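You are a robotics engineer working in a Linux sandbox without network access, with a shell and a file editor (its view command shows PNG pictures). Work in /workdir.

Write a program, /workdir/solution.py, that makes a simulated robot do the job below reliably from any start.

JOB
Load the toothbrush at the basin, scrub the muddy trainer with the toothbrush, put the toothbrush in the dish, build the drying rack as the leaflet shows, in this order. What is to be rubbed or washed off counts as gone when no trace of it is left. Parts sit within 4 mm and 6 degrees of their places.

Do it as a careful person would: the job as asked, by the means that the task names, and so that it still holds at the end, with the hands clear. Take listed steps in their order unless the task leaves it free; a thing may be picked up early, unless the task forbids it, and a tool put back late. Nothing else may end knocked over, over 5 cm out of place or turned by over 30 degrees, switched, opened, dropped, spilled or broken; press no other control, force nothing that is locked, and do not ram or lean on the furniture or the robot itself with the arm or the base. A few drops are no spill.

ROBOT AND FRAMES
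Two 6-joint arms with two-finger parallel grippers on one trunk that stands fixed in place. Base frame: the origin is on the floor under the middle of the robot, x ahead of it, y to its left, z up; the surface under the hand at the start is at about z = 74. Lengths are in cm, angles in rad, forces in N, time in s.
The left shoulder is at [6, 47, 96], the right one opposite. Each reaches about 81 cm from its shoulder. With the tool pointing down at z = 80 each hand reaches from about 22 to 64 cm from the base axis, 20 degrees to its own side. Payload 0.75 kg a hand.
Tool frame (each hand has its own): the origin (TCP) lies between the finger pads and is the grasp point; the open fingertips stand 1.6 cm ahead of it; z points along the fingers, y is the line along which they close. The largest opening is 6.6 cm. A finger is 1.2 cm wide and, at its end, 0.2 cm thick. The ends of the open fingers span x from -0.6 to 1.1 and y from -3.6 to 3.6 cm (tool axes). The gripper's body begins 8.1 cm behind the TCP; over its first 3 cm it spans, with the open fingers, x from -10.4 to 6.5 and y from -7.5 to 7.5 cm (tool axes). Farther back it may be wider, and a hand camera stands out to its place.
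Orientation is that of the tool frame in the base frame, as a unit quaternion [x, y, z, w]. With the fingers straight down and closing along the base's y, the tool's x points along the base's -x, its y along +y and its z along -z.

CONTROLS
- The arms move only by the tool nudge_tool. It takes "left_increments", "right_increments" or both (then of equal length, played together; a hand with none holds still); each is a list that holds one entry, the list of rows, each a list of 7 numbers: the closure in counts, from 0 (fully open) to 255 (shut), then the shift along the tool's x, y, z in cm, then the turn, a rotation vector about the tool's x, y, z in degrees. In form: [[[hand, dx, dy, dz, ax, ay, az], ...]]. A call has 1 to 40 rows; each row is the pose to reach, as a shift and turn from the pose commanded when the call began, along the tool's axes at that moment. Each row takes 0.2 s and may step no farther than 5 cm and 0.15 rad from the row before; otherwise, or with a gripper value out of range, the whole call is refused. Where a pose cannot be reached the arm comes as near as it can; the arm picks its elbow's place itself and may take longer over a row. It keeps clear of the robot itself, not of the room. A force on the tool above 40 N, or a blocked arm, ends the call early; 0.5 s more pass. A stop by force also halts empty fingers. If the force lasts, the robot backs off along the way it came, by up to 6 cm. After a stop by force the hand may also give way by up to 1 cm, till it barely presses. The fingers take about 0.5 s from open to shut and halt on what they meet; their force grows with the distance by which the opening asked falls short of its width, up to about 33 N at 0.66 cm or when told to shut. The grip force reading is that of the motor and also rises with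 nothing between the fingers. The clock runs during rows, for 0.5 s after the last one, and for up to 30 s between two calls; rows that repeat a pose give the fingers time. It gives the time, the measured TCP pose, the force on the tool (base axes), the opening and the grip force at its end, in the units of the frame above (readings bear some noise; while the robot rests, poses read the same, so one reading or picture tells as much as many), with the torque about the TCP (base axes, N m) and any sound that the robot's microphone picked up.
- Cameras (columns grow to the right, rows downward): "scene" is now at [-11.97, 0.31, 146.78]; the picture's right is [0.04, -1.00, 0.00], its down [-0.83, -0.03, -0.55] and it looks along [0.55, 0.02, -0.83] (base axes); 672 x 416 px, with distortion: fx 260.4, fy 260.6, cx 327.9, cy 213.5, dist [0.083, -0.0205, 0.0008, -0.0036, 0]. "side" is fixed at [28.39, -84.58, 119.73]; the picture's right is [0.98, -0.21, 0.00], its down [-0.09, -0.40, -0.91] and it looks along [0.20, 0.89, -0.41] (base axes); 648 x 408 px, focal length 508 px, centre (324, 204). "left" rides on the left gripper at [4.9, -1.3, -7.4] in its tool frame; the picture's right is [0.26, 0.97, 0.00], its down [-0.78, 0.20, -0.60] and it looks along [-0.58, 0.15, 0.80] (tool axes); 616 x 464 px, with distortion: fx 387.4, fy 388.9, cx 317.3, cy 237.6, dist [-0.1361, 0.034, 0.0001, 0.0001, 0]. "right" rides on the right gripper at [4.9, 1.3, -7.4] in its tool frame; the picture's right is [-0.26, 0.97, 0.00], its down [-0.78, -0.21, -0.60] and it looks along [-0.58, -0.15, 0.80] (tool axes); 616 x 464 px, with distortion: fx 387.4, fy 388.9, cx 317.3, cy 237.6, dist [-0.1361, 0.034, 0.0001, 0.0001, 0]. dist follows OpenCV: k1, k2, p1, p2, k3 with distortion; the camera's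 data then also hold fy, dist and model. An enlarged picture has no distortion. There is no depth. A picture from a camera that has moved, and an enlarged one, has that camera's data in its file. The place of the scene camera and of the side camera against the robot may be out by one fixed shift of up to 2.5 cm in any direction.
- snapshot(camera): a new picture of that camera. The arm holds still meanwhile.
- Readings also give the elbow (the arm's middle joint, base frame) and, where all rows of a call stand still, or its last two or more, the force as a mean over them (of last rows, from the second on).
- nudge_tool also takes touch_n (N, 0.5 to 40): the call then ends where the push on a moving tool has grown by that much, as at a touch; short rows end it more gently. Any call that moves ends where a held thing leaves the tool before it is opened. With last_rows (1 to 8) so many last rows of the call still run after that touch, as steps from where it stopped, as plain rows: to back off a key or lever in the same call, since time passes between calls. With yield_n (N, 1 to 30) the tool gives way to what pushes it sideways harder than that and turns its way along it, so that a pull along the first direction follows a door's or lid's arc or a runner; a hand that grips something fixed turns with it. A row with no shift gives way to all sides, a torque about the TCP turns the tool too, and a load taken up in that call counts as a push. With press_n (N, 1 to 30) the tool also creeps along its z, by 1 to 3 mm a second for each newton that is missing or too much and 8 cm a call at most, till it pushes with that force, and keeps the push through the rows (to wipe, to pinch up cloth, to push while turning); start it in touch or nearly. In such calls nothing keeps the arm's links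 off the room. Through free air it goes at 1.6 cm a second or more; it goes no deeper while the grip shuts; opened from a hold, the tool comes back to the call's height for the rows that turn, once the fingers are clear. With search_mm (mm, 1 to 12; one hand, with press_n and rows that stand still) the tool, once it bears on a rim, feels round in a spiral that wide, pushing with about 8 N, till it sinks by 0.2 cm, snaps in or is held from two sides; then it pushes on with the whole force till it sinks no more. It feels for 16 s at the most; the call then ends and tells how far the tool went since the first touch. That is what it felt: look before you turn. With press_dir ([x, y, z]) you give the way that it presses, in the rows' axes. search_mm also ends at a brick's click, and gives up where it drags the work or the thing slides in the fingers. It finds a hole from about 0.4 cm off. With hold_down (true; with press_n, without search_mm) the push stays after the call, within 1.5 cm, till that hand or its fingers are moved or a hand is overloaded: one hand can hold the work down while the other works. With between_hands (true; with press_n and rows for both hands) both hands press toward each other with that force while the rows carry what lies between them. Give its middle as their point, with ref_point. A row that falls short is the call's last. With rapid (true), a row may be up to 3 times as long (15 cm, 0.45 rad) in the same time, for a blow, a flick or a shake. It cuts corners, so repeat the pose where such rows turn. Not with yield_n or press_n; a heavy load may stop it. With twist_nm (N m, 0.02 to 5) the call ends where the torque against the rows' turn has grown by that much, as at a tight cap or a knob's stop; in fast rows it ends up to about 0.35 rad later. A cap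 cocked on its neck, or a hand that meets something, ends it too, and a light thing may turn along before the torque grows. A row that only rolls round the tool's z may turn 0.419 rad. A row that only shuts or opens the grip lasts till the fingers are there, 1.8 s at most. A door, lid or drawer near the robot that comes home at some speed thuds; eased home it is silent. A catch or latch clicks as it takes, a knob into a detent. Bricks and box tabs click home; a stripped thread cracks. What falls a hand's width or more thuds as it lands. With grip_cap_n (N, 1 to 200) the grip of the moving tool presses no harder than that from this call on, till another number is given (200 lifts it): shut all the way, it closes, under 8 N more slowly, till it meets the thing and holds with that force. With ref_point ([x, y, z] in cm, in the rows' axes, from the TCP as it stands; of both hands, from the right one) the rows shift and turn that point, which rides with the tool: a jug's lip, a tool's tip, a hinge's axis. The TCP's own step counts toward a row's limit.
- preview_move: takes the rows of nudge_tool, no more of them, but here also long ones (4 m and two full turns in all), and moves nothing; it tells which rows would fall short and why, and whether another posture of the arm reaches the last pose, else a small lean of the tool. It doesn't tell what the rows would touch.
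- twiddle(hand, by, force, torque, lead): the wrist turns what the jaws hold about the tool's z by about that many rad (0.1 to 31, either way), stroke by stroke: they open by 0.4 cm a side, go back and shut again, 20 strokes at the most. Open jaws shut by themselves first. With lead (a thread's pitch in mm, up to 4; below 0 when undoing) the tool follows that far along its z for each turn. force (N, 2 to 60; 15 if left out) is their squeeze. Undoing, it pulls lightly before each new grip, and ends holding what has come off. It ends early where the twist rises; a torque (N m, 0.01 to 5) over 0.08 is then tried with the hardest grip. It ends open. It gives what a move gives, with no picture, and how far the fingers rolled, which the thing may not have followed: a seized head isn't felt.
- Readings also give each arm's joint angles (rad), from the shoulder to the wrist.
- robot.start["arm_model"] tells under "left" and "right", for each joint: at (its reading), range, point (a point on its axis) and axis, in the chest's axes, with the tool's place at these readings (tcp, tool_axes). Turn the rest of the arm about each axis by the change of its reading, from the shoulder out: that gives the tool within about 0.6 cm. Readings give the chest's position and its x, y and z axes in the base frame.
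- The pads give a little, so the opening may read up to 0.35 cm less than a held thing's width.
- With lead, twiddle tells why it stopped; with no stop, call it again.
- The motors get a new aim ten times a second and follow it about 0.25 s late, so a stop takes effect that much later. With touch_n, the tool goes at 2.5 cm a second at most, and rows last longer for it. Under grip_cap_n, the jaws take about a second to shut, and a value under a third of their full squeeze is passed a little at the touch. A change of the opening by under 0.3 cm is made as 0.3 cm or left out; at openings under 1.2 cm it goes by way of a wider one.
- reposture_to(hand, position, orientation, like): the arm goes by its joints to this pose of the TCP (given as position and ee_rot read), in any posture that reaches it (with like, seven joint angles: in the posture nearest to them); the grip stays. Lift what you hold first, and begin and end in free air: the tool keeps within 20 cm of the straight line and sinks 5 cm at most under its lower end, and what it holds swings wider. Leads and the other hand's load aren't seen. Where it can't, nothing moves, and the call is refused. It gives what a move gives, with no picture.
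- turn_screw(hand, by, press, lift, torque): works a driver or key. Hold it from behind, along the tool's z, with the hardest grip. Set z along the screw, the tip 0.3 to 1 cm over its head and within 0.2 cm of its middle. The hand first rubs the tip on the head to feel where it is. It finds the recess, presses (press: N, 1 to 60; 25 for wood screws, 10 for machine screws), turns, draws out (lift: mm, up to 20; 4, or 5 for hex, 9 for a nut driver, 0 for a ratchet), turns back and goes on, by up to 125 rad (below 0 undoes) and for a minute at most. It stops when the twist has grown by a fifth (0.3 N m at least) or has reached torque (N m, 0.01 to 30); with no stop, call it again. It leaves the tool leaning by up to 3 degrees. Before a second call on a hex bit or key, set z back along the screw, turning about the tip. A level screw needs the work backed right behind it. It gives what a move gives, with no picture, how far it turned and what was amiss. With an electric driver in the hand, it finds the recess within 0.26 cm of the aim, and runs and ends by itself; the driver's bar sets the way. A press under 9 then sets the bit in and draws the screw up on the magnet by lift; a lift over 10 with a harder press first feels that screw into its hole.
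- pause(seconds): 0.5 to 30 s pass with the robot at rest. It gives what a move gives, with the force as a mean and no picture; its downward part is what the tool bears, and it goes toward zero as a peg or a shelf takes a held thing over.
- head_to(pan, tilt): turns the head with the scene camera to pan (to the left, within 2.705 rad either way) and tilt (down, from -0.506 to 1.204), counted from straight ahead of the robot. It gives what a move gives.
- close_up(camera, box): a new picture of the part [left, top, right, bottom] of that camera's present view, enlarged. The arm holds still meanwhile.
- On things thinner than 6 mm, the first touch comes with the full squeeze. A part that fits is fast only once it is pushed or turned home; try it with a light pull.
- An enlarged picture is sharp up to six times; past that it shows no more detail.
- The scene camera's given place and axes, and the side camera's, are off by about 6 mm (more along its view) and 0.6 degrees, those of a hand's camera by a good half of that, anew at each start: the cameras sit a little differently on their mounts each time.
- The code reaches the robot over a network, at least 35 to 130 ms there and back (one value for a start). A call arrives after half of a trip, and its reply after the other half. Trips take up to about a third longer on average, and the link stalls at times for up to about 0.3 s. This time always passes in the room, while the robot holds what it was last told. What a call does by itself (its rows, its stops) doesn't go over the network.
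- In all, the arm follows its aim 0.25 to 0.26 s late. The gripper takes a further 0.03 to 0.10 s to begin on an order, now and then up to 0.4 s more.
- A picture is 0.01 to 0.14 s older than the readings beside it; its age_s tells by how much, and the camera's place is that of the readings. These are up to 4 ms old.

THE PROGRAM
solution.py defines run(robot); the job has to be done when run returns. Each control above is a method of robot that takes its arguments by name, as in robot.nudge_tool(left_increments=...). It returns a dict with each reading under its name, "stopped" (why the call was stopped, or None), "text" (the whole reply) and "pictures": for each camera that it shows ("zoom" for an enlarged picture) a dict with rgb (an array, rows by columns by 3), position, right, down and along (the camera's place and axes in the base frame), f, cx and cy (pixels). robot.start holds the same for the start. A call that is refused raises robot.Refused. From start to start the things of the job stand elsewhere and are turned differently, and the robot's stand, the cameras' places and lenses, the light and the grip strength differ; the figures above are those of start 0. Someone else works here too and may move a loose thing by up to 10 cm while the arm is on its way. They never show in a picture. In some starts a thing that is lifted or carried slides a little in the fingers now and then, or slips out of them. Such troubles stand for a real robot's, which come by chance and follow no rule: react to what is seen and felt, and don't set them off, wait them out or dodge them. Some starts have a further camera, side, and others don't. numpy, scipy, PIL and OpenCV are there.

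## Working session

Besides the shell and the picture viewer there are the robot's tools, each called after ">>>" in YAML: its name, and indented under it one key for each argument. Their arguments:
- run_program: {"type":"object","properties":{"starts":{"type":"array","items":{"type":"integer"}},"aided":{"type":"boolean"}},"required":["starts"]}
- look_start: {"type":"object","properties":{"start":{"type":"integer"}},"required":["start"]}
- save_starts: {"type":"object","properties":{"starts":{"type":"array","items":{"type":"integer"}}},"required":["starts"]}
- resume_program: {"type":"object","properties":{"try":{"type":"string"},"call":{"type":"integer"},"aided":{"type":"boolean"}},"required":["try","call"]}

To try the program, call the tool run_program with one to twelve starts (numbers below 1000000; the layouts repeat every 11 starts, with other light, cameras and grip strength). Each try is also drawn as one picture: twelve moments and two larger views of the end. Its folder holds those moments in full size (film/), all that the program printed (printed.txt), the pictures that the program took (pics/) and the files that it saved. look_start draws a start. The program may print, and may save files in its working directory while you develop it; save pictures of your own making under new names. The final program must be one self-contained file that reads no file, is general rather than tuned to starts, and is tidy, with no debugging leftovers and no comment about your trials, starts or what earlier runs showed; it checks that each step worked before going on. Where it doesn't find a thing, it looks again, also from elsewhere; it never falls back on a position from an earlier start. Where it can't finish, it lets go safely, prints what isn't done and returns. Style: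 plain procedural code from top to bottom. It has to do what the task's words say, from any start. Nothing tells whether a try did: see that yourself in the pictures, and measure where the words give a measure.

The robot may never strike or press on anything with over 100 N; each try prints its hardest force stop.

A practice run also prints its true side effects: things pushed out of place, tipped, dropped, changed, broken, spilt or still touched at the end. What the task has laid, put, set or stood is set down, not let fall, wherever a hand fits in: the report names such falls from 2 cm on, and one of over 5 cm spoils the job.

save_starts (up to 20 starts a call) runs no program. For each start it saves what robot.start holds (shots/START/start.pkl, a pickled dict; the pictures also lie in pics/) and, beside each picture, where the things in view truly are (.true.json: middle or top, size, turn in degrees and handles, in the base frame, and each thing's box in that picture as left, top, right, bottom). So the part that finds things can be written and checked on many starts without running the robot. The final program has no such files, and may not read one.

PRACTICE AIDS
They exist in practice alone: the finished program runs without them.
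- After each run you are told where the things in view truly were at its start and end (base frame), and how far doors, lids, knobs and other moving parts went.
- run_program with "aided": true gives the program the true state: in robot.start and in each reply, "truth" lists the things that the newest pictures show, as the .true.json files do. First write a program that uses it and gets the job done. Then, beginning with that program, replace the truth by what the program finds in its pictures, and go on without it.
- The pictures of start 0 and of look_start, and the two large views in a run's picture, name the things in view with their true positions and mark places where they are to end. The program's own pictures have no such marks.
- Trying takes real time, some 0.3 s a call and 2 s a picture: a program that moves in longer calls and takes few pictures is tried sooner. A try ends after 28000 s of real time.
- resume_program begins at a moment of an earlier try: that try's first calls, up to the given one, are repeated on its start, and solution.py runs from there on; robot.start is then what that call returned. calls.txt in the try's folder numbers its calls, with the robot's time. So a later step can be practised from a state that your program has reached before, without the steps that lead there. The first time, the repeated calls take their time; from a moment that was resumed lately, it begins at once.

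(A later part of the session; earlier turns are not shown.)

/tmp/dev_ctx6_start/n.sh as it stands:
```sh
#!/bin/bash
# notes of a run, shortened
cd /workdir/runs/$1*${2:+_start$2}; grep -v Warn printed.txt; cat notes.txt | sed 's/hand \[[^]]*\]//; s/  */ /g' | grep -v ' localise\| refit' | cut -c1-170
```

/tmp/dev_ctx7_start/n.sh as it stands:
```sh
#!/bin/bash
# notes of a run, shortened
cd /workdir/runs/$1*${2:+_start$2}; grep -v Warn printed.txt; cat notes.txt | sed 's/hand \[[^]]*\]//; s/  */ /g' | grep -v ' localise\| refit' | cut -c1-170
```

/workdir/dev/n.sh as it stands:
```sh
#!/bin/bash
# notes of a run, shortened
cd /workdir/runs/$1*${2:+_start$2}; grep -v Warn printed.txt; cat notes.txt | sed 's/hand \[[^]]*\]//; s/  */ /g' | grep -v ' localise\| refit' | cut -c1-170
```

>>> run_program:
  starts: [26,27,28,29,30,31,32,33,34,35,36,37]
  aided: true

```text
start 26: the program ran to its end; ended at 882 s after 669 calls; force stops 0; side effects: none; picture: runs/034_start26/film.png
truly, at the start (base frame, cm): toothbrush middle [59.7, 52.5, 76.0], turned -1.0 degrees; basin middle [70.9, 37.2, 77.0], turned 155.0 degrees; muddy trainer middle [32.8, 31.4, 79.3], turned 11.0 degrees; dish top [30.3, 61.6, 74.4], turned -97.0 degrees; rack tray middle [35.5, 5.3, 75.4], turned -89.0 degrees; side frame middle [62.0, 15.4, 74.6], turned 102.0 degrees; cross rail middle [42.3, -45.4, 74.9], turned 172.0 degrees; side frame middle [63.5, -7.1, 74.6], turned 85.0 degrees; cross rail middle [36.3, -14.0, 74.9], turned 0.0 degrees; washed trainer middle [33.9, 45.5, 79.3], turned -1.0 degrees; left washed insole middle [31.4, -21.7, 75.8], turned -1.0 degrees; right washed insole middle [31.2, -33.5, 75.8], turned -1.0 degrees; insole ball middle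 [40.4, -22.0, 75.8], turned to -0.0 degrees (shut -50.0, open 65.0); insole toe middle [45.7, -22.4, 75.8], turned to 0.0 degrees (shut -50.0, open 65.0); dish middle [30.3, 61.6, 74.8], turned -97.0 degrees; insole rest middle [37.8, -27.7, 74.8], turned -91.0 degrees
truly, at the end (base frame, cm): toothbrush middle [30.4, 61.6, 74.9], turned 168.0 degrees; basin middle [70.9, 37.2, 77.0], turned 155.0 degrees; muddy trainer middle [35.7, -0.3, 80.2], turned 2.0 degrees; dish top [30.3, 61.6, 74.4], turned -97.0 degrees; rack tray middle [35.5, 5.3, 75.4], turned -89.0 degrees; side frame middle [35.3, 18.5, 82.6], turned 91.0 degrees; cross rail middle [29.5, 5.4, 90.2], turned 91.0 degrees; side frame middle [35.8, -7.9, 82.6], turned -89.0 degrees; cross rail middle [41.5, 5.6, 90.2], turned -89.0 degrees; washed trainer middle [35.5, 11.1, 80.2], turned 1.0 degrees; left washed insole middle [30.5, 11.1, 91.0], turned 1.0 degrees; right washed insole middle [31.0, -0.5, 91.0], turned 1.0 degrees; dish middle [30.3, 61.6, 74.8], turned -97.0 degrees
truly, parts that move: insole ball turns from -50 (shut) to 65 (open) degrees: -0 at the start, -14.9 to 0.9 on the way, -14.7 at the end; insole toe turns from -50 (shut) to 65 (open) degrees: 0 at the start, -3.7 to 0.7 on the way, -3.2 at the end; insole ball turns from -50 (shut) to 65 (open) degrees: -0 at the start, -0 to -0 on the way, -0 at the end; insole ball turns from -50 (shut) to 65 (open) degrees: -0 at the start, -0 to -0 on the way, -0 at the end; insole toe turns from -50 (shut) to 65 (open) degrees: 0 at the start, 0 to 0 on the way, 0 at the end; insole toe turns from -50 (shut) to 65 (open) degrees: 0 at the start, 0 to 0 on the way, 0 at the end; insole ball turns from -50 (shut) to 65 (open)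 degrees: 1.6 at the start, 1.6 to 1.6 on the way, 1.6 at the end; insole ball turns from -50 (shut) to 65 (open) degrees: -14.5 at the start, -14.5 to -14.5 on the way, -14.5 at the end
Trying again: the toothbrush isn't seen where it should be
Trying again: the toothbrush isn't seen where it should be
All done.

start 27: the program ran to its end; ended at 788 s after 582 calls; force stops 0; side effects: none; picture: runs/034_start27/film.png
truly, at the start (base frame, cm): toothbrush middle [52.9, 36.1, 76.0], turned -17.0 degrees; basin middle [72.7, 20.8, 77.0], turned -34.0 degrees; muddy trainer middle [32.4, 14.2, 79.3], turned 0.0 degrees; dish top [31.5, 37.5, 74.4], turned -90.0 degrees; rack tray middle [35.2, -10.9, 75.4], turned -87.0 degrees; side frame middle [61.4, -0.7, 74.6], turned 99.0 degrees; cross rail middle [35.4, -29.5, 74.9], turned 0.0 degrees; side frame middle [62.8, -21.1, 74.6], turned 86.0 degrees; cross rail middle [40.2, -35.6, 74.9], turned 5.0 degrees; washed trainer middle [36.4, 25.6, 79.3], turned 1.0 degrees; left washed insole middle [42.0, -45.7, 75.8], turned 8.0 degrees; right washed insole middle [43.6, -57.4, 75.8], turned 8.0 degrees; dish middle [31.5, 37.5, 74.8], turned -90.0 degrees; insole ball middle [51.0, -44.6, 75.8], turned to -0.0 degrees (shut -50.0, open 65.0); brush rest middle [51.0, 36.7, 75.1], turned -107.0 degrees; insole toe middle [56.2, -44.1, 75.8], turned to 0.0 degrees (shut -50.0, open 65.0)
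truly, at the end (base frame, cm): toothbrush middle [31.6, 37.6, 74.9], turned -173.0 degrees; basin middle [72.7, 20.8, 77.0], turned -34.0 degrees; muddy trainer middle [35.5, -16.4, 80.2], turned 2.0 degrees; dish top [31.5, 37.5, 74.4], turned -90.0 degrees; rack tray middle [35.3, -10.6, 75.4], turned -88.0 degrees; side frame middle [34.7, 2.5, 82.6], turned 92.0 degrees; cross rail middle [41.2, -10.3, 90.2], turned -88.0 degrees; side frame middle [35.9, -23.8, 82.6], turned -87.0 degrees; cross rail middle [29.3, -11.0, 90.2], turned 92.0 degrees; washed trainer middle [35.2, -5.0, 80.2], turned 3.0 degrees; left washed insole middle [30.1, -4.9, 91.0], turned 2.0 degrees; right washed insole middle [30.7, -16.6, 91.0], turned 3.0 degrees; dish middle [31.5, 37.5, 74.8], turned -90.0 degrees; insole rest middle [49.2, -50.6, 74.8], turned -82.0 degrees
truly, parts that move: insole ball turns from -50 (shut) to 65 (open) degrees: -0 at the start, -14.8 to 0.2 on the way, -14.6 at the end; insole toe turns from -50 (shut) to 65 (open) degrees: 0 at the start, -3.9 to 0.1 on the way, -3.2 at the end; insole ball turns from -50 (shut) to 65 (open) degrees: -0 at the start, -0 to -0 on the way, -0 at the end; insole ball turns from -50 (shut) to 65 (open) degrees: -0 at the start, -0 to -0 on the way, -0 at the end; insole toe turns from -50 (shut) to 65 (open) degrees: 0 at the start, 0 to 0 on the way, 0 at the end; insole toe turns from -50 (shut) to 65 (open) degrees: 0 at the start, 0 to 0 on the way, 0 at the end; insole ball turns from -50 (shut) to 65 (open) degrees: -0.1 at the start, -0.1 to -0.1 on the way, -0.1 at the end; insole ball turns from -50 (shut) to 65 (open) degrees: -14.6 at the start, -14.6 to -14.6 on the way, -14.6 at the end
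Trying again: the toothbrush isn't seen where it should be
Trying again: the toothbrush isn't seen where it should be
Trying again: the toothbrush isn't seen where it should be
Trying again: the frame1 isn't seen where it should be
All done.

start 28: the program ran to its end; ended at 781 s after 529 calls; force stops 0; side effects: none; picture: runs/034_start28/film.png
truly, at the start (base frame, cm): toothbrush middle [63.8, 50.6, 76.0], turned -22.0 degrees; basin middle [77.2, 32.5, 77.0], turned 102.0 degrees; muddy trainer middle [39.1, 29.3, 79.3], turned 1.0 degrees; dish top [35.5, 55.1, 74.4], turned -97.0 degrees; rack tray middle [39.4, 6.2, 75.4], turned -88.0 degrees; side frame middle [66.6, 12.4, 74.6], turned 90.0 degrees; cross rail middle [38.1, -13.6, 74.9], turned 0.0 degrees; side frame middle [66.5, -7.8, 74.6], turned 99.0 degrees; cross rail middle [38.4, -19.8, 74.9], turned -1.0 degrees; washed trainer middle [38.5, 40.8, 79.3], turned 0.0 degrees; left washed insole middle [44.4, -28.7, 75.8], turned -32.0 degrees; right washed insole middle [38.2, -38.7, 75.8], turned -32.0 degrees; insole ball middle [52.0, -33.6, 75.8], turned to -0.0 degrees (shut -50.0, open 65.0); dish middle [35.5, 55.1, 74.8], turned -97.0 degrees; insole rest middle [46.8, -37.1, 74.8], turned -122.0 degrees; insole toe middle [56.4, -36.7, 75.8], turned to 0.0 degrees (shut -50.0, open 65.0)
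truly, at the end (base frame, cm): toothbrush middle [35.6, 55.0, 74.9], turned 173.0 degrees; basin middle [77.2, 32.5, 77.0], turned 102.0 degrees; muddy trainer middle [39.6, 0.7, 80.2], turned 2.0 degrees; dish top [35.5, 55.1, 74.4], turned -97.0 degrees; rack tray middle [39.5, 6.1, 75.4], turned -88.0 degrees; side frame middle [39.2, 19.2, 82.6], turned 92.0 degrees; cross rail middle [45.5, 6.3, 90.2], turned 91.0 degrees; side frame middle [39.8, -7.1, 82.6], turned -88.0 degrees; cross rail middle [33.5, 5.9, 90.2], turned 91.0 degrees; washed trainer middle [39.4, 11.5, 80.2], turned 1.0 degrees; left washed insole middle [34.4, 11.8, 91.0], turned 1.0 degrees; right washed insole middle [34.7, 0.2, 91.0], turned 2.0 degrees; dish middle [35.5, 55.1, 74.8], turned -97.0 degrees
truly, parts that move: insole ball turns from -50 (shut) to 65 (open) degrees: -0 at the start, -14.8 to 4.4 on the way, -14.6 at the end; insole toe turns from -50 (shut) to 65 (open) degrees: 0 at the start, -3.3 to 1.1 on the way, -3.2 at the end; insole ball turns from -50 (shut) to 65 (open) degrees: -0 at the start, -0 to -0 on the way, -0 at the end; insole ball turns from -50 (shut) to 65 (open) degrees: -0 at the start, -0 to -0 on the way, -0 at the end; insole toe turns from -50 (shut) to 65 (open) degrees: 0 at the start, 0 to 0 on the way, 0 at the end; insole toe turns from -50 (shut) to 65 (open) degrees: 0 at the start, 0 to 0 on the way, 0 at the end; insole ball turns from -50 (shut) to 65 (open) degrees: -1.2 at the start, -1.2 to -1.2 on the way, -1.2 at the end; insole ball turns from -50 (shut) to 65 (open) degrees: -14.7 at the start, -14.7 to -14.7 on the way, -14.7 at the end
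All done.

start 29: the program ran to its end; ended at 676 s after 522 calls; force stops 0; side effects: none; picture: runs/034_start29/film.png
truly, at the start (base frame, cm): toothbrush middle [55.1, 45.2, 76.0], turned 5.0 degrees; basin middle [72.6, 29.4, 77.0], turned -94.0 degrees; muddy trainer middle [34.4, 22.2, 79.3], turned -2.0 degrees; dish top [31.3, 47.2, 74.4], turned -93.0 degrees; rack tray middle [34.7, 0.0, 75.4], turned -91.0 degrees; side frame middle [60.6, 8.0, 74.6], turned 101.0 degrees; cross rail middle [36.2, -18.5, 74.9], turned 0.0 degrees; side frame middle [61.5, -16.6, 74.6], turned 86.0 degrees; cross rail middle [35.4, -23.5, 74.9], turned 0.0 degrees; washed trainer middle [40.3, 35.0, 79.3], turned -5.0 degrees; left washed insole middle [29.8, -31.4, 75.8], turned -11.0 degrees; right washed insole middle [27.6, -43.0, 75.8], turned -11.0 degrees; brush rest middle [53.2, 45.0, 75.1], turned -85.0 degrees; dish middle [31.3, 47.2, 74.8], turned -93.0 degrees; insole ball middle [38.7, -33.3, 75.8], turned to -0.0 degrees (shut -50.0, open 65.0); insole toe middle [43.8, -34.7, 75.8], turned to 0.0 degrees (shut -50.0, open 65.0)
truly, at the end (base frame, cm): toothbrush middle [31.1, 47.3, 74.9], turned -2.0 degrees; basin middle [72.6, 29.4, 77.0], turned -94.0 degrees; muddy trainer middle [34.7, -5.5, 80.2], turned -2.0 degrees; dish top [31.3, 47.4, 74.4], turned -92.0 degrees; rack tray middle [34.7, 0.0, 75.4], turned -91.0 degrees; side frame middle [35.1, 13.2, 82.6], turned 89.0 degrees; cross rail middle [40.8, -0.1, 90.2], turned -91.0 degrees; side frame middle [34.4, -13.2, 82.6], turned -91.0 degrees; cross rail middle [28.8, 0.1, 90.2], turned 89.0 degrees; washed trainer middle [34.8, 5.8, 80.2], turned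 0.0 degrees; left washed insole middle [30.1, 5.9, 91.0], turned -2.0 degrees; right washed insole middle [29.9, -5.6, 91.0], turned -1.0 degrees; dish middle [31.3, 47.4, 74.8], turned -92.0 degrees; insole rest middle [35.0, -38.5, 74.8], turned -101.0 degrees; brush rest middle [52.2, 44.9, 75.1], turned -85.0 degrees
truly, parts that move: insole ball turns from -50 (shut) to 65 (open) degrees: -0 at the start, -15 to 8.7 on the way, -14.7 at the end; insole toe turns from -50 (shut) to 65 (open) degrees: 0 at the start, -3.6 to 0 on the way, -3.3 at the end; insole ball turns from -50 (shut) to 65 (open) degrees: -0 at the start, -0 to -0 on the way, -0 at the end; insole ball turns from -50 (shut) to 65 (open) degrees: -0 at the start, -0 to -0 on the way, -0 at the end; insole toe turns from -50 (shut) to 65 (open) degrees: 0 at the start, 0 to 0 on the way, 0 at the end; insole toe turns from -50 (shut) to 65 (open) degrees: 0 at the start, 0 to 0 on the way, 0 at the end; insole ball turns from -50 (shut) to 65 (open) degrees: 1 at the start, 1 to 1 on the way, 1 at the end; insole ball turns from -50 (shut) to 65 (open) degrees: -14.5 at the start, -14.5 to -14.5 on the way, -14.5 at the end
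All done.

start 30: the program ran to its end; ended at 750 s after 563 calls; force stops 0; side effects: none; picture: runs/034_start30/film.png
truly, at the start (base frame, cm): toothbrush middle [62.8, 51.1, 76.0], turned 27.0 degrees; basin middle [76.1, 32.0, 77.0], turned -11.0 degrees; muddy trainer middle [42.5, 28.6, 79.3], turned -3.0 degrees; dish top [35.5, 56.1, 74.4], turned -91.0 degrees; rack tray middle [41.6, 4.0, 75.4], turned -92.0 degrees; side frame middle [67.0, 10.7, 74.6], turned 90.0 degrees; cross rail middle [41.0, -14.0, 74.9], turned 0.0 degrees; side frame middle [66.3, -11.5, 74.6], turned 89.0 degrees; cross rail middle [41.0, -19.0, 74.9], turned 0.0 degrees; washed trainer middle [40.0, 40.5, 79.3], turned 0.0 degrees; left washed insole middle [28.4, -26.7, 75.8], turned -7.0 degrees; right washed insole middle [27.0, -38.4, 75.8], turned -7.0 degrees; insole ball middle [37.4, -28.0, 75.8], turned to -0.0 degrees (shut -50.0, open 65.0); insole toe middle [42.6, -28.9, 75.8], turned to 0.0 degrees (shut -50.0, open 65.0); insole rest middle [34.1, -33.4, 74.8], turned -97.0 degrees; dish middle [35.5, 56.1, 74.8], turned -91.0 degrees
truly, at the end (base frame, cm): toothbrush middle [35.4, 56.3, 74.9], turned 180.0 degrees; basin middle [76.1, 32.0, 77.0], turned -11.0 degrees; muddy trainer middle [41.4, -1.5, 80.2], turned -2.0 degrees; dish top [35.5, 56.1, 74.4], turned -91.0 degrees; rack tray middle [41.6, 4.0, 75.4], turned -92.0 degrees; side frame middle [42.1, 17.2, 82.6], turned 88.0 degrees; cross rail middle [47.5, 3.9, 90.2], turned 88.0 degrees; side frame middle [41.2, -9.2, 82.6], turned -92.0 degrees; cross rail middle [35.6, 4.3, 90.2], turned 88.0 degrees; washed trainer middle [41.9, 9.7, 80.2], turned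 -1.0 degrees; left washed insole middle [37.0, 10.0, 91.0], turned -2.0 degrees; right washed insole middle [36.7, -1.5, 91.0], turned -2.0 degrees; dish middle [35.5, 56.1, 74.8], turned -91.0 degrees; insole rest middle [34.1, -33.4, 74.8], turned -97.0 degrees
truly, parts that move: insole ball turns from -50 (shut) to 65 (open) degrees: -0 at the start, -14.8 to 9.7 on the way, -14.7 at the end; insole toe turns from -50 (shut) to 65 (open) degrees: 0 at the start, -3.4 to 0 on the way, -3.2 at the end; insole ball turns from -50 (shut) to 65 (open) degrees: -0 at the start, -0 to 1.4 on the way, 1.4 at the end; insole ball turns from -50 (shut) to 65 (open) degrees: -0 at the start, -0 to -0 on the way, -0 at the end; insole toe turns from -50 (shut) to 65 (open) degrees: 0 at the start, 0 to 0 on the way, 0 at the end; insole toe turns from -50 (shut) to 65 (open) degrees: 0 at the start, 0 to 0 on the way, 0 at the end; insole ball turns from -50 (shut) to 65 (open) degrees: -14.7 at the start, -14.7 to -14.7 on the way, -14.7 at the end; insole ball turns from -50 (shut) to 65 (open) degrees: -0 at the start, -0 to -0 on the way, -0 at the end
All done.

start 31: the program ran to its end; ended at 804 s after 582 calls; force stops 0; side effects: none; picture: runs/034_start31/film.png
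truly, at the start (base frame, cm): toothbrush middle [55.3, 46.2, 76.0], turned -17.0 degrees; basin middle [62.8, 29.5, 77.0], turned 56.0 degrees; muddy trainer middle [37.2, 22.3, 79.3], turned -3.0 degrees; dish top [30.5, 51.0, 74.4], turned -111.0 degrees; rack tray middle [37.0, -0.4, 75.4], turned -92.0 degrees; side frame middle [64.6, 6.1, 74.6], turned 93.0 degrees; cross rail middle [35.4, -19.7, 74.9], turned -1.0 degrees; side frame middle [62.2, -16.2, 74.6], turned 89.0 degrees; cross rail middle [34.7, -24.6, 74.9], turned 0.0 degrees; washed trainer middle [32.9, 34.3, 79.3], turned 1.0 degrees; left washed insole middle [30.4, -35.0, 75.8], turned -2.0 degrees; right washed insole middle [29.9, -46.8, 75.8], turned -2.0 degrees; insole ball middle [39.5, -35.5, 75.8], turned to -0.0 degrees (shut -50.0, open 65.0); insole toe middle [44.7, -36.1, 75.8], turned to 0.0 degrees (shut -50.0, open 65.0); insole rest middle [36.6, -41.2, 74.8], turned -92.0 degrees; insole ball middle [39.0, -47.0, 75.8], turned to -0.0 degrees (shut -50.0, open 65.0)
truly, at the end (base frame, cm): toothbrush middle [30.2, 51.0, 74.9], turned -21.0 degrees; basin middle [62.8, 29.5, 77.0], turned 56.0 degrees; muddy trainer middle [36.9, -6.1, 80.2], turned -2.0 degrees; dish top [30.5, 51.0, 74.4], turned -111.0 degrees; rack tray middle [37.1, -0.5, 75.4], turned -92.0 degrees; side frame middle [37.6, 12.6, 82.6], turned 88.0 degrees; cross rail middle [43.1, -0.6, 90.2], turned -92.0 degrees; side frame middle [36.6, -13.7, 82.6], turned -92.0 degrees; cross rail middle [31.1, -0.4, 90.2], turned 88.0 degrees; washed trainer middle [37.5, 5.1, 80.2], turned -2.0 degrees; left washed insole middle [32.5, 5.5, 91.0], turned -2.0 degrees; right washed insole middle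 [32.2, -6.0, 91.0], turned -2.0 degrees; dish middle [30.5, 51.0, 74.8], turned -111.0 degrees; insole rest middle [36.6, -41.2, 74.8], turned -92.0 degrees; brush rest middle [52.4, 47.3, 75.1], turned -107.0 degrees
truly, parts that move: insole ball turns from -50 (shut) to 65 (open) degrees: -0 at the start, -0 to 0.8 on the way, 0.8 at the end; insole toe turns from -50 (shut) to 65 (open) degrees: 0 at the start, -3.4 to 0 on the way, -3.2 at the end; insole ball turns from -50 (shut) to 65 (open) degrees: -0 at the start, -0 to -0 on the way, -0 at the end; insole ball turns from -50 (shut) to 65 (open) degrees: -0 at the start, -14.8 to 1.1 on the way, -14.6 at the end; insole toe turns from -50 (shut) to 65 (open) degrees: 0 at the start, 0 to 0 on the way, 0 at the end; insole toe turns from -50 (shut) to 65 (open) degrees: 0 at the start, 0 to 0 on the way, 0 at the end; insole ball turns from -50 (shut) to 65 (open) degrees: -14.8 at the start, -14.8 to -14.8 on the way, -14.8 at the end; insole ball turns from -50 (shut) to 65 (open) degrees: -0 at the start, -0 to -0 on the way, -0 at the end
Trying again: the frame2 has slipped out of the fingers
All done.

start 32: the program ran to its end; ended at 744 s after 545 calls; force stops 0; side effects: none; picture: runs/034_start32/film.png
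truly, at the start (base frame, cm): toothbrush middle [62.4, 43.5, 76.0], turned -9.0 degrees; basin middle [65.1, 30.2, 77.0], turned 80.0 degrees; muddy trainer middle [36.7, 23.4, 79.3], turned -4.0 degrees; dish top [30.5, 50.5, 74.4], turned -76.0 degrees; rack tray middle [36.2, -0.7, 75.4], turned -87.0 degrees; side frame middle [65.3, 8.5, 74.6], turned 90.0 degrees; cross rail middle [36.0, -19.0, 74.9], turned 0.0 degrees; side frame middle [61.7, -14.4, 74.6], turned 91.0 degrees; cross rail middle [37.8, -26.8, 74.9], turned 0.0 degrees; washed trainer middle [36.8, 35.8, 79.3], turned -1.0 degrees; left washed insole middle [44.5, -34.0, 75.8], turned -6.0 degrees; right washed insole middle [43.3, -45.8, 75.8], turned -6.0 degrees; brush rest middle [60.5, 43.8, 75.1], turned -99.0 degrees; dish middle [30.5, 50.5, 74.8], turned -76.0 degrees; insole ball middle [53.5, -35.1, 75.8], turned to -0.0 degrees (shut -50.0, open 65.0); insole toe middle [58.7, -35.9, 75.8], turned to 0.0 degrees (shut -50.0, open 65.0)
truly, at the end (base frame, cm): toothbrush middle [30.6, 50.6, 74.9], turned -165.0 degrees; basin middle [65.1, 30.2, 77.0], turned 80.0 degrees; muddy trainer middle [36.5, -6.2, 80.2], turned 4.0 degrees; dish top [30.5, 50.5, 74.4], turned -76.0 degrees; rack tray middle [36.2, -0.7, 75.4], turned -87.0 degrees; side frame middle [35.5, 12.5, 82.6], turned 93.0 degrees; cross rail middle [42.2, -0.2, 90.2], turned 93.0 degrees; side frame middle [37.0, -13.8, 82.6], turned -87.0 degrees; cross rail middle [30.3, -0.9, 90.2], turned 93.0 degrees; washed trainer middle [35.9, 5.0, 80.2], turned 4.0 degrees; left washed insole middle [31.1, 4.9, 91.0], turned 3.0 degrees; right washed insole middle [31.8, -6.7, 91.0], turned 3.0 degrees; dish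 middle [30.5, 50.5, 74.8], turned -76.0 degrees
truly, parts that move: insole ball turns from -50 (shut) to 65 (open) degrees: -0 at the start, -14.8 to 1.9 on the way, -14.6 at the end; insole toe turns from -50 (shut) to 65 (open) degrees: 0 at the start, -3.6 to 0 on the way, -3.2 at the end; insole ball turns from -50 (shut) to 65 (open) degrees: -0 at the start, -0 to -0 on the way, -0 at the end; insole ball turns from -50 (shut) to 65 (open) degrees: -0 at the start, -0 to -0 on the way, -0 at the end; insole toe turns from -50 (shut) to 65 (open) degrees: 0 at the start, 0 to 0 on the way, 0 at the end; insole toe turns from -50 (shut) to 65 (open) degrees: 0 at the start, 0 to 0 on the way, 0 at the end; insole ball turns from -50 (shut) to 65 (open) degrees: 2.2 at the start, 2.2 to 2.2 on the way, 2.2 at the end; insole ball turns from -50 (shut) to 65 (open) degrees: -14.6 at the start, -14.6 to -14.6 on the way, -14.6 at the end
Trying again: the rail2 isn't seen where it should be
All done.

start 33: the program ran to its end; ended at 838 s after 604 calls; force stops 0; side effects: none; picture: runs/034_start33/film.png
truly, at the start (base frame, cm): toothbrush middle [51.9, 53.9, 76.0], turned 5.0 degrees; basin middle [67.3, 40.7, 77.0], turned -162.0 degrees; muddy trainer middle [35.5, 33.7, 79.3], turned 3.0 degrees; dish top [34.3, 61.7, 74.4], turned -88.0 degrees; rack tray middle [33.9, 10.9, 75.4], turned -89.0 degrees; side frame middle [62.9, 18.8, 74.6], turned 88.0 degrees; cross rail middle [37.4, -8.7, 74.9], turned -2.0 degrees; side frame middle [61.8, -2.9, 74.6], turned 92.0 degrees; cross rail middle [38.0, -15.4, 74.9], turned 0.0 degrees; washed trainer middle [35.0, 45.5, 79.3], turned 0.0 degrees; left washed insole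 middle [35.9, -23.7, 75.8], turned 1.0 degrees; right washed insole middle [36.0, -35.5, 75.8], turned 1.0 degrees; insole ball middle [44.9, -23.7, 75.8], turned to -0.0 degrees (shut -50.0, open 65.0); insole toe middle [50.2, -23.9, 75.8], turned to 0.0 degrees (shut -50.0, open 65.0); insole rest middle [42.4, -29.5, 74.8], turned -89.0 degrees; insole ball middle [45.1, -35.2, 75.8], turned to -0.0 degrees (shut -50.0, open 65.0)
truly, at the end (base frame, cm): toothbrush middle [34.2, 61.7, 74.9], turned 2.0 degrees; basin middle [67.3, 40.7, 77.0], turned -162.0 degrees; muddy trainer middle [34.0, 5.4, 80.2], turned 2.0 degrees; dish top [34.3, 61.7, 74.4], turned -88.0 degrees; rack tray middle [33.9, 11.0, 75.4], turned -89.0 degrees; side frame middle [33.6, 24.2, 82.6], turned 91.0 degrees; cross rail middle [39.9, 11.3, 90.2], turned -89.0 degrees; side frame middle [34.2, -2.2, 82.6], turned -89.0 degrees; cross rail middle [27.9, 11.0, 90.2], turned 91.0 degrees; washed trainer middle [33.9, 16.5, 80.2], turned 2.0 degrees; left washed insole middle [28.9, 16.8, 91.0], turned 1.0 degrees; right washed insole middle [29.2, 5.0, 91.0], turned 1.0 degrees; dish middle [34.3, 61.7, 74.8], turned -88.0 degrees; brush rest middle [48.9, 53.8, 75.1], turned -87.0 degrees
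truly, parts that move: insole ball turns from -50 (shut) to 65 (open) degrees: -0 at the start, -0 to -0 on the way, -0 at the end; insole toe turns from -50 (shut) to 65 (open) degrees: 0 at the start, -3.6 to 0.6 on the way, -3.3 at the end; insole ball turns from -50 (shut) to 65 (open) degrees: -0 at the start, -0 to -0 on the way, -0 at the end; insole ball turns from -50 (shut) to 65 (open) degrees: -0 at the start, -14.9 to 6.1 on the way, -14.7 at the end; insole toe turns from -50 (shut) to 65 (open) degrees: 0 at the start, 0 to 0 on the way, 0 at the end; insole toe turns from -50 (shut) to 65 (open) degrees: 0 at the start, 0 to 0 on the way, 0 at the end; insole ball turns from -50 (shut) to 65 (open) degrees: 1.7 at the start, 1.7 to 1.7 on the way, 1.7 at the end; insole ball turns from -50 (shut) to 65 (open) degrees: -14.6 at the start, -14.6 to -14.6 on the way, -14.6 at the end
Trying again: the left trainer isn't seen where it should be
All done.

start 34: the program ran to its end; ended at 678 s after 499 calls; force stops 0; side effects: none; picture: runs/034_start34/film.png
truly, at the start (base frame, cm): toothbrush middle [58.1, 48.1, 76.0], turned -14.0 degrees; basin middle [71.8, 30.3, 77.0], turned -158.0 degrees; muddy trainer middle [45.7, 23.5, 79.3], turned 5.0 degrees; dish top [34.8, 50.7, 74.4], turned -90.0 degrees; rack tray middle [40.0, -0.5, 75.4], turned -90.0 degrees; side frame middle [64.9, 6.9, 74.6], turned 89.0 degrees; cross rail middle [38.8, -19.5, 74.9], turned -1.0 degrees; side frame middle [66.1, -18.7, 74.6], turned 87.0 degrees; cross rail middle [41.2, -25.3, 74.9], turned 1.0 degrees; washed trainer middle [40.0, 35.5, 79.3], turned 0.0 degrees; left washed insole middle [44.9, -35.8, 75.8], turned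 3.0 degrees; right washed insole middle [45.5, -47.6, 75.8], turned 3.0 degrees; dish middle [34.8, 50.7, 74.8], turned -90.0 degrees; brush rest middle [56.2, 48.6, 75.1], turned -104.0 degrees
truly, at the end (base frame, cm): toothbrush middle [34.7, 50.7, 74.9], turned -180.0 degrees; basin middle [71.8, 30.3, 77.0], turned -158.0 degrees; muddy trainer middle [39.9, -6.2, 80.2], turned 1.0 degrees; dish top [34.8, 50.7, 74.4], turned -90.0 degrees; rack tray middle [40.0, -0.5, 75.4], turned -89.0 degrees; side frame middle [39.9, 12.7, 82.6], turned 90.0 degrees; cross rail middle [46.0, -0.4, 90.2], turned -90.0 degrees; side frame middle [40.1, -13.7, 82.6], turned -89.0 degrees; cross rail middle [34.0, -0.6, 90.2], turned 90.0 degrees; washed trainer middle [40.0, 5.3, 80.2], turned 1.0 degrees; left washed insole middle [35.0, 5.3, 91.0], turned 1.0 degrees; right washed insole middle [35.2, -6.3, 91.0], turned 1.0 degrees; dish middle [34.8, 50.7, 74.8], turned -90.0 degrees
truly, parts that move: insole ball turns from -50 (shut) to 65 (open) degrees: -0 at the start, -14.8 to 12.2 on the way, -14.7 at the end; insole ball turns from -50 (shut) to 65 (open) degrees: -0 at the start, -0 to -0 on the way, -0 at the end; insole toe turns from -50 (shut) to 65 (open) degrees: 0 at the start, -3.7 to 0.4 on the way, -3.2 at the end; insole ball turns from -50 (shut) to 65 (open) degrees: -0 at the start, -0 to -0 on the way, -0 at the end; insole toe turns from -50 (shut) to 65 (open) degrees: 0 at the start, 0 to 0 on the way, 0 at the end; insole toe turns from -50 (shut) to 65 (open) degrees: 0 at the start, 0 to 0 on the way, 0 at the end; insole ball turns from -50 (shut) to 65 (open) degrees: 0.8 at the start, 0.8 to 0.8 on the way, 0.8 at the end; insole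 ball turns from -50 (shut) to 65 (open) degrees: -14.6 at the start, -14.6 to -14.6 on the way, -14.6 at the end
Trying again: the right trainer has slipped out of the fingers
All done.

start 35: the program ran to its end; ended at 795 s after 550 calls; force stops 0; side effects: none; picture: runs/034_start35/film.png
truly, at the start (base frame, cm): toothbrush middle [66.1, 49.8, 76.0], turned 18.0 degrees; basin middle [65.3, 29.2, 77.0], turned 82.0 degrees; muddy trainer middle [38.1, 26.1, 79.3], turned -1.0 degrees; dish top [36.4, 51.3, 74.4], turned -89.0 degrees; rack tray middle [42.3, 4.1, 75.4], turned -90.0 degrees; side frame middle [67.7, 9.7, 74.6], turned 97.0 degrees; cross rail middle [40.7, -14.8, 74.9], turned -3.0 degrees; side frame middle [66.3, -11.9, 74.6], turned 89.0 degrees; cross rail middle [40.3, -20.7, 74.9], turned 1.0 degrees; washed trainer middle [38.0, 39.0, 79.3], turned 4.0 degrees; left washed insole middle [37.9, -34.0, 75.8], turned 22.0 degrees; right washed insole middle [42.5, -44.9, 75.8], turned 22.0 degrees; dish middle [36.4, 51.3, 74.8], turned -89.0 degrees; insole ball middle [46.4, -30.7, 75.8], turned to -0.0 degrees (shut -50.0, open 65.0); insole toe middle [51.4, -29.0, 75.8], turned to 0.0 degrees (shut -50.0, open 65.0); brush rest middle [64.3, 49.2, 75.1], turned -72.0 degrees
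truly, at the end (base frame, cm): toothbrush middle [36.2, 51.3, 74.9], turned -179.0 degrees; basin middle [65.3, 29.2, 77.0], turned 82.0 degrees; muddy trainer middle [42.4, -1.4, 80.2], turned 1.0 degrees; dish top [36.4, 51.3, 74.4], turned -89.0 degrees; rack tray middle [42.3, 4.1, 75.4], turned -90.0 degrees; side frame middle [42.2, 17.3, 82.6], turned 90.0 degrees; cross rail middle [48.4, 4.0, 90.2], turned -90.0 degrees; side frame middle [42.4, -9.1, 82.6], turned -90.0 degrees; cross rail middle [36.3, 4.2, 90.2], turned 90.0 degrees; washed trainer middle [42.3, 9.8, 80.2], turned 1.0 degrees; left washed insole middle [37.6, 9.8, 91.0], turned 0.0 degrees; right washed insole middle [37.6, -1.7, 91.0], turned 0.0 degrees; dish middle [36.4, 51.3, 74.8], turned -89.0 degrees
truly, parts that move: insole ball turns from -50 (shut) to 65 (open) degrees: -0 at the start, -15.1 to 8.5 on the way, -13.2 at the end; insole toe turns from -50 (shut) to 65 (open) degrees: 0 at the start, -3.5 to 0 on the way, -3.2 at the end; insole ball turns from -50 (shut) to 65 (open) degrees: -0 at the start, -0 to -0 on the way, -0 at the end; insole ball turns from -50 (shut) to 65 (open) degrees: -0 at the start, -0 to -0 on the way, -0 at the end; insole toe turns from -50 (shut) to 65 (open) degrees: 0 at the start, 0 to 0 on the way, 0 at the end; insole toe turns from -50 (shut) to 65 (open) degrees: 0 at the start, 0 to 0 on the way, 0 at the end; insole ball turns from -50 (shut) to 65 (open) degrees: 1.8 at the start, 1.8 to 1.8 on the way, 1.8 at the end; insole ball turns from -50 (shut) to 65 (open) degrees: -0 at the start, -0 to -0 on the way, -0 at the end
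All done.

start 36: the program ran to its end; ended at 718 s after 532 calls; force stops 0; side effects: none; picture: runs/034_start36/film.png
truly, at the start (base frame, cm): toothbrush middle [59.8, 50.1, 76.0], turned 4.0 degrees; basin middle [74.9, 34.0, 77.0], turned -52.0 degrees; muddy trainer middle [47.5, 27.0, 79.3], turned 6.0 degrees; dish top [35.9, 53.8, 74.4], turned -79.0 degrees; rack tray middle [43.0, 4.3, 75.4], turned -90.0 degrees; side frame middle [67.1, 10.4, 74.6], turned 88.0 degrees; cross rail middle [38.2, -14.2, 74.9], turned 3.0 degrees; side frame middle [67.0, -9.2, 74.6], turned 90.0 degrees; cross rail middle [42.1, -20.5, 74.9], turned 2.0 degrees; washed trainer middle [40.4, 40.5, 79.3], turned -1.0 degrees; left washed insole middle [33.1, -32.1, 75.8], turned 14.0 degrees; right washed insole middle [36.0, -43.6, 75.8], turned 14.0 degrees; insole ball middle [42.0, -30.1, 75.8], turned to -0.0 degrees (shut -50.0, open 65.0); insole toe middle [47.1, -29.1, 75.8], turned to 0.0 degrees (shut -50.0, open 65.0); insole rest middle [40.8, -36.3, 74.8], turned -76.0 degrees; insole ball middle [44.7, -41.3, 75.8], turned to -0.0 degrees (shut -50.0, open 65.0)
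truly, at the end (base frame, cm): toothbrush middle [35.9, 53.7, 74.9], turned 11.0 degrees; basin middle [74.9, 34.0, 77.0], turned -52.0 degrees; muddy trainer middle [43.0, -1.2, 80.2], turned 1.0 degrees; dish top [35.9, 53.8, 74.4], turned -79.0 degrees; rack tray middle [43.0, 4.3, 75.4], turned -90.0 degrees; side frame middle [43.0, 17.6, 82.6], turned 90.0 degrees; cross rail middle [49.0, 4.3, 90.2], turned 90.0 degrees; side frame middle [43.0, -8.8, 82.6], turned -90.0 degrees; cross rail middle [37.1, 4.6, 90.2], turned 90.0 degrees; washed trainer middle [43.2, 9.9, 80.2], turned -1.0 degrees; left washed insole middle [38.3, 10.3, 91.0], turned 0.0 degrees; right washed insole middle [38.2, -1.5, 91.0], turned 0.0 degrees; dish middle [35.9, 53.8, 74.8], turned -79.0 degrees; insole rest middle [40.8, -36.3, 74.8], turned -76.0 degrees
truly, parts that move: insole ball turns from -50 (shut) to 65 (open) degrees: -0 at the start, -0 to -0 on the way, -0 at the end; insole toe turns from -50 (shut) to 65 (open) degrees: 0 at the start, -3.5 to 0 on the way, -3.2 at the end; insole ball turns from -50 (shut) to 65 (open) degrees: -0 at the start, -0 to -0 on the way, -0 at the end; insole ball turns from -50 (shut) to 65 (open) degrees: -0 at the start, -14.7 to 3 on the way, -14.7 at the end; insole toe turns from -50 (shut) to 65 (open) degrees: 0 at the start, 0 to 0 on the way, 0 at the end; insole toe turns from -50 (shut) to 65 (open) degrees: 0 at the start, 0 to 0 on the way, 0 at the end; insole ball turns from -50 (shut) to 65 (open) degrees: 1.2 at the start, 1.2 to 1.2 on the way, 1.2 at the end; insole ball turns from -50 (shut) to 65 (open) degrees: -14.6 at the start, -14.6 to -14.6 on the way, -14.6 at the end
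Trying again: the right trainer isn't seen where it should be
All done.

start 37: the program ran to its end; ended at 947 s after 724 calls; force stops 0; side effects: none; picture: runs/034_start37/film.png
truly, at the start (base frame, cm): toothbrush middle [59.7, 52.5, 76.0], turned -1.0 degrees; basin middle [70.9, 37.2, 77.0], turned 155.0 degrees; muddy trainer middle [32.8, 31.4, 79.3], turned 11.0 degrees; dish top [30.3, 61.6, 74.4], turned -97.0 degrees; rack tray middle [35.5, 5.3, 75.4], turned -89.0 degrees; side frame middle [62.0, 15.4, 74.6], turned 102.0 degrees; cross rail middle [42.3, -45.4, 74.9], turned 172.0 degrees; side frame middle [63.5, -7.1, 74.6], turned 85.0 degrees; cross rail middle [36.3, -14.0, 74.9], turned 0.0 degrees; washed trainer middle [33.9, 45.5, 79.3], turned -1.0 degrees; left washed insole middle [31.4, -21.7, 75.8], turned -1.0 degrees; right washed insole middle [31.2, -33.5, 75.8], turned -1.0 degrees; insole ball middle [40.4, -22.0, 75.8], turned to -0.0 degrees (shut -50.0, open 65.0); insole toe middle [45.7, -22.4, 75.8], turned to 0.0 degrees (shut -50.0, open 65.0); brush rest middle [57.8, 52.6, 75.1], turned -91.0 degrees; insole rest middle [37.8, -27.7, 74.8], turned -91.0 degrees
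truly, at the end (base frame, cm): toothbrush middle [30.3, 61.6, 74.9], turned 173.0 degrees; basin middle [70.9, 37.2, 77.0], turned 155.0 degrees; muddy trainer middle [35.8, -0.2, 80.2], turned 2.0 degrees; dish top [30.3, 61.6, 74.4], turned -97.0 degrees; rack tray middle [35.6, 5.3, 75.4], turned -89.0 degrees; side frame middle [35.3, 18.4, 82.6], turned 91.0 degrees; cross rail middle [29.6, 5.2, 90.2], turned 91.0 degrees; side frame middle [35.9, -7.9, 82.6], turned -89.0 degrees; cross rail middle [41.6, 5.5, 90.2], turned -89.0 degrees; washed trainer middle [35.6, 10.9, 80.2], turned 1.0 degrees; left washed insole middle [30.8, 11.1, 91.0], turned 1.0 degrees; right washed insole middle [31.0, -0.5, 91.0], turned 1.0 degrees; dish middle [30.3, 61.6, 74.8], turned -97.0 degrees
truly, parts that move: insole ball turns from -50 (shut) to 65 (open) degrees: -0 at the start, -14.8 to 22.3 on the way, -14.7 at the end; insole toe turns from -50 (shut) to 65 (open) degrees: 0 at the start, -3.6 to 0.3 on the way, -3.3 at the end; insole ball turns from -50 (shut) to 65 (open) degrees: -0 at the start, -0 to -0 on the way, -0 at the end; insole ball turns from -50 (shut) to 65 (open) degrees: -0 at the start, -0 to -0 on the way, -0 at the end; insole toe turns from -50 (shut) to 65 (open) degrees: 0 at the start, 0 to 0 on the way, 0 at the end; insole toe turns from -50 (shut) to 65 (open) degrees: 0 at the start, 0 to 0 on the way, 0 at the end; insole ball turns from -50 (shut) to 65 (open) degrees: 0.4 at the start, 0.4 to 0.4 on the way, 0.4 at the end; insole ball turns from -50 (shut) to 65 (open) degrees: -14.7 at the start, -14.7 to -14.7 on the way, -14.7 at the end
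Trying again: the toothbrush isn't seen where it should be
Trying again: the toothbrush isn't seen where it should be
Trying again: the toothbrush isn't seen where it should be
Trying again: the rail2 has slipped out of the fingers
All done.
```

```bash
cd /workdir/dev; python3 score.py 034; for s in 26 27 37; do echo "=== $s"; ./n.sh 034 $s | sed -n '/saved w0/,/saved w2/p' | grep -B4 -A1 MISHAP | cut -c1-140; done
```

```text
034_start26 worst 0.23 n=9 mt(+0.1 -0.0 +1) wt(+0.1 +0.2 +0) sf(+0.0 +0.0 +0) sf(+0.0 -0.0 +0) cr(+0.0 +0.2 +0) cr(+0.0 +0.2 +0) li(-0.1 +0.1 +0) ri(+0.2 +0.1 +0) brush 0.1 z74.9
034_start27 worst 0.21 n=9 mt(-0.1 -0.2 -1) wt(+0.1 -0.0 +0) sf(-0.0 -0.1 -1) sf(+0.0 -0.0 +0) cr(-0.1 +0.0 -1) cr(-0.0 -0.1 -1) li(-0.1 +0.1 -1) ri(-0.1 +0.0 +0) brush 0.1 z74.9
034_start28 worst 0.21 n=9 mt(-0.0 +0.2 +1) wt(+0.0 -0.2 +0) sf(+0.0 -0.1 +1) sf(-0.0 -0.0 +1) cr(+0.0 +0.0 +0) cr(-0.0 -0.0 +0) li(-0.2 +0.0 +0) ri(-0.2 +0.0 +1) brush 0.1 z74.9
034_start29 worst 0.21 n=9 mt(+0.1 +0.1 +0) wt(-0.1 +0.2 +2) sf(+0.1 +0.0 +1) sf(+0.0 -0.0 +1) cr(+0.1 +0.1 +1) cr(+0.1 -0.1 +1) li(+0.0 -0.0 +0) ri(+0.1 +0.1 +1) brush 0.2 z74.9
034_start30 worst 0.18 n=9 mt(-0.0 +0.1 +0) wt(+0.1 +0.1 +1) sf(+0.0 +0.0 +0) sf(+0.0 -0.0 +0) cr(-0.1 +0.1 +0) cr(-0.0 +0.1 +0) li(-0.0 +0.0 +0) ri(+0.1 +0.2 +0) brush 0.2 z74.9
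034_start31 worst 0.19 n=9 mt(+0.0 -0.0 +0) wt(+0.2 +0.0 +0) sf(+0.0 -0.1 +0) sf(+0.0 -0.0 +0) cr(-0.0 +0.1 +0) cr(+0.0 -0.1 +0) li(-0.0 +0.0 +0) ri(+0.1 +0.1 +0) brush 0.3 z74.9
034_start32 worst 0.17 n=9 mt(-0.0 +0.1 +1) wt(+0.0 +0.1 +1) sf(+0.1 +0.0 +0) sf(+0.1 +0.1 +0) cr(+0.0 +0.2 +0) cr(+0.1 +0.1 +0) li(+0.0 +0.1 +0) ri(+0.1 +0.1 +0) brush 0.1 z74.9
034_start33 worst 0.16 n=9 mt(-0.0 -0.0 +1) wt(+0.1 -0.1 +1) sf(+0.0 +0.0 +0) sf(+0.0 -0.0 +0) cr(+0.0 +0.2 +0) cr(+0.0 +0.1 +0) li(-0.1 +0.1 +0) ri(-0.0 -0.1 +0) brush 0.1 z74.9
034_start34 worst 0.21 n=9 mt(-0.1 -0.1 +1) wt(+0.0 +0.2 +1) sf(+0.0 +0.0 +0) sf(-0.0 -0.0 +1) cr(+0.0 +0.0 +0) cr(-0.0 -0.0 +0) li(-0.2 +0.0 +1) ri(-0.0 +0.1 +1) brush 0.1 z74.9
034_start35 worst 0.18 n=9 mt(+0.1 +0.1 +1) wt(+0.0 +0.1 +1) sf(+0.0 +0.0 +0) sf(+0.0 -0.0 +0) cr(+0.1 -0.1 +0) cr(+0.0 +0.1 +0) li(+0.1 -0.1 +0) ri(+0.1 +0.1 +0) brush 0.2 z74.9
034_start36 worst 0.32 n=9 mt(+0.0 +0.1 +1) wt(+0.2 +0.0 -1) sf(+0.0 +0.1 +0) sf(+0.0 +0.1 +0) cr(+0.0 +0.0 +0) cr(+0.1 +0.3 +0) li(+0.1 +0.2 +0) ri(+0.0 +0.0 +0) brush 0.1 z74.9
034_start37 worst 0.16 n=9 mt(+0.1 +0.1 +1) wt(+0.1 -0.0 +0) sf(-0.0 -0.1 +0) sf(-0.0 -0.0 +0) cr(-0.0 +0.0 +0) cr(+0.0 +0.1 +0) li(+0.1 +0.1 +0) ri(+0.1 +0.1 +0) brush 0.0 z74.9
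=== 26
 377 down [-0.67 -0.08 2.01 0.22 17.15 -0.33] 4.94
 384 measure toothbrush [ 0.15 -0.03 0. 0. -0. 6.61] 0.76 586 #220 err [ 0.5 -0.42 0.13] yaw 5.9/1.0 tilt 0.0/171
 385 measure right trainer [ 0.04 0.01 -0. -0. 0. -0.02] 0.96 942 #221 err [0.42 0.05 0. ] yaw 11.1/12.0 tilt 0.0/0
 389 look toothbrush thing [-0.12 -0.04 0. 0. -0. -1.77] 0.48 1062 #224 err [ 0.38 -0.46 0.13] yaw 4.1/1.0 tilt 0.0/171
 389 MISHAP the toothbrush isn't seen where it should be
 393 measure toothbrush [ 0.1 0.02 0. 0. -0. 0.25] 0.79 583 #228 err [ 0.59 -0.39 0.13] yaw 6.1/1.0 tilt 0.0/171
 397 look toothbrush thing [ 0.21 -0.05 0. 0. -0. -3.36] 0.50 1075 #231 err [ 0.81 -0.45 0.13] yaw 2.8/1.0 tilt 0.0/171
 397 MISHAP the toothbrush isn't seen where it should be
 401 measure toothbrush [-0.01 -0.01 0. 0. -0. 0.01] 0.77 590 #235 err [ 0.58 -0.4 0.13] yaw 6.2/1.0 tilt 0.0/171
=== 27
 281 measure dish [-0. -0. 0. 0. -0. 0.01] 0.99 760 #148 err [ 0.53 0.01 -0.8 ] yaw -0.5/-90.0 tilt 0.0/0
 282 measure toothbrush [ 0.1 -0.07 0. -0. -0. 6.02] 0.84 610 #149 err [ 0.21 -0.25 0.13] yaw -11.1/-17.0 tilt 0.0/171
 282 measure right trainer [ 0.08 -0.01 0. -0. -0. -0.08] 0.98 900 #150 err [0.34 0.01 0. ] yaw -1.0/0.0 tilt 0.0/0
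 287 look toothbrush thing [ 0.17 -0.11 0. 0. -0. -3.76] 0.51 1078 #153 err [ 0.38 -0.36 0.13] yaw -14.9/-17.0 tilt 0.0/171
 287 MISHAP the toothbrush isn't seen where it should be
 292 measure toothbrush [ 0.04 -0.01 0. -0. -0. 0.32] 0.82 616 #157 err [ 0.25 -0.26 0.13] yaw -10.8/-17.0 tilt 0.0/171
 297 look toothbrush thing [ 0. -0.06 0. -0. -0. -3.72] 0.50 1050 #160 err [ 0.25 -0.32 0.13] yaw -14.5/-17.0 tilt 0.0/171
 297 MISHAP the toothbrush isn't seen where it should be
 301 measure toothbrush [-0.03 0. 0. -0. -0. -0. ] 0.85 604 #164 err [ 0.22 -0.25 0.13] yaw -10.8/-17.0 tilt 0.0/171
 306 look toothbrush thing [ 0.1 -0.08 0. -0. -0. -3.82] 0.51 1064 #167 err [ 0.32 -0.34 0.13] yaw -14.6/-17.0 tilt 0.0/171
 306 MISHAP the toothbrush isn't seen where it should be
 310 measure toothbrush [ 0.02 -0. 0. -0. -0. 0.02] 0.85 607 #171 err [ 0.25 -0.26 0.13] yaw -10.8/-17.0 tilt 0.0/171
=== 37
 235 look toothbrush thing [ 0.01 -0.01 -0.02 0.04 -0.28 -0.05] 1.00 921 #125 err [ 0.43 -0.26 0.15] yaw -0.9/0.0 tilt 19.4/161
 246 down [-0.7 0.11 2.17 0.18 19.13 -0.32] 5.30
 254 measure toothbrush [ 0.17 -0.13 0. 0. -0. 5.42] 0.79 541 #138 err [ 0.29 -0.37 0.23] yaw 4.0/-1.0 tilt 0.0/171
 258 look toothbrush thing [ 0.19 -0.18 -0. 0. -0. -2.36] 0.54 995 #141 err [ 0.48 -0.54 0.23] yaw 1.6/-1.0 tilt 0.0/171
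 258 MISHAP the toothbrush isn't seen where it should be
 262 measure toothbrush [-0.44 -0.01 -0. 0. -0. 0.45] 0.80 537 #145 err [-0.15 -0.38 0.23] yaw 4.4/-1.0 tilt 0.0/171
 266 look toothbrush thing [ 0.62 -0.1 0. 0. -0. -3.75] 0.48 1007 #148 err [ 0.47 -0.48 0.23] yaw 0.7/-1.0 tilt 0.0/171
 266 MISHAP the toothbrush isn't seen where it should be
 270 measure toothbrush [-0.11 -0.01 0. 0. -0. -0.02] 0.82 540 #152 err [-0.26 -0.39 0.23] yaw 4.4/-1.0 tilt 0.0/171
 275 look toothbrush thing [ 0.49 -0.07 0. 0. -0. -2.85] 0.52 986 #155 err [ 0.23 -0.46 0.23] yaw 1.5/-1.0 tilt 0.0/171
 275 MISHAP the toothbrush isn't seen where it should be
 280 measure toothbrush [-0. -0.01 0. 0. -0. -0.08] 0.82 545 #159 err [-0.26 -0.4 0.23] yaw 4.3/-1.0 tilt 0.0/171
```

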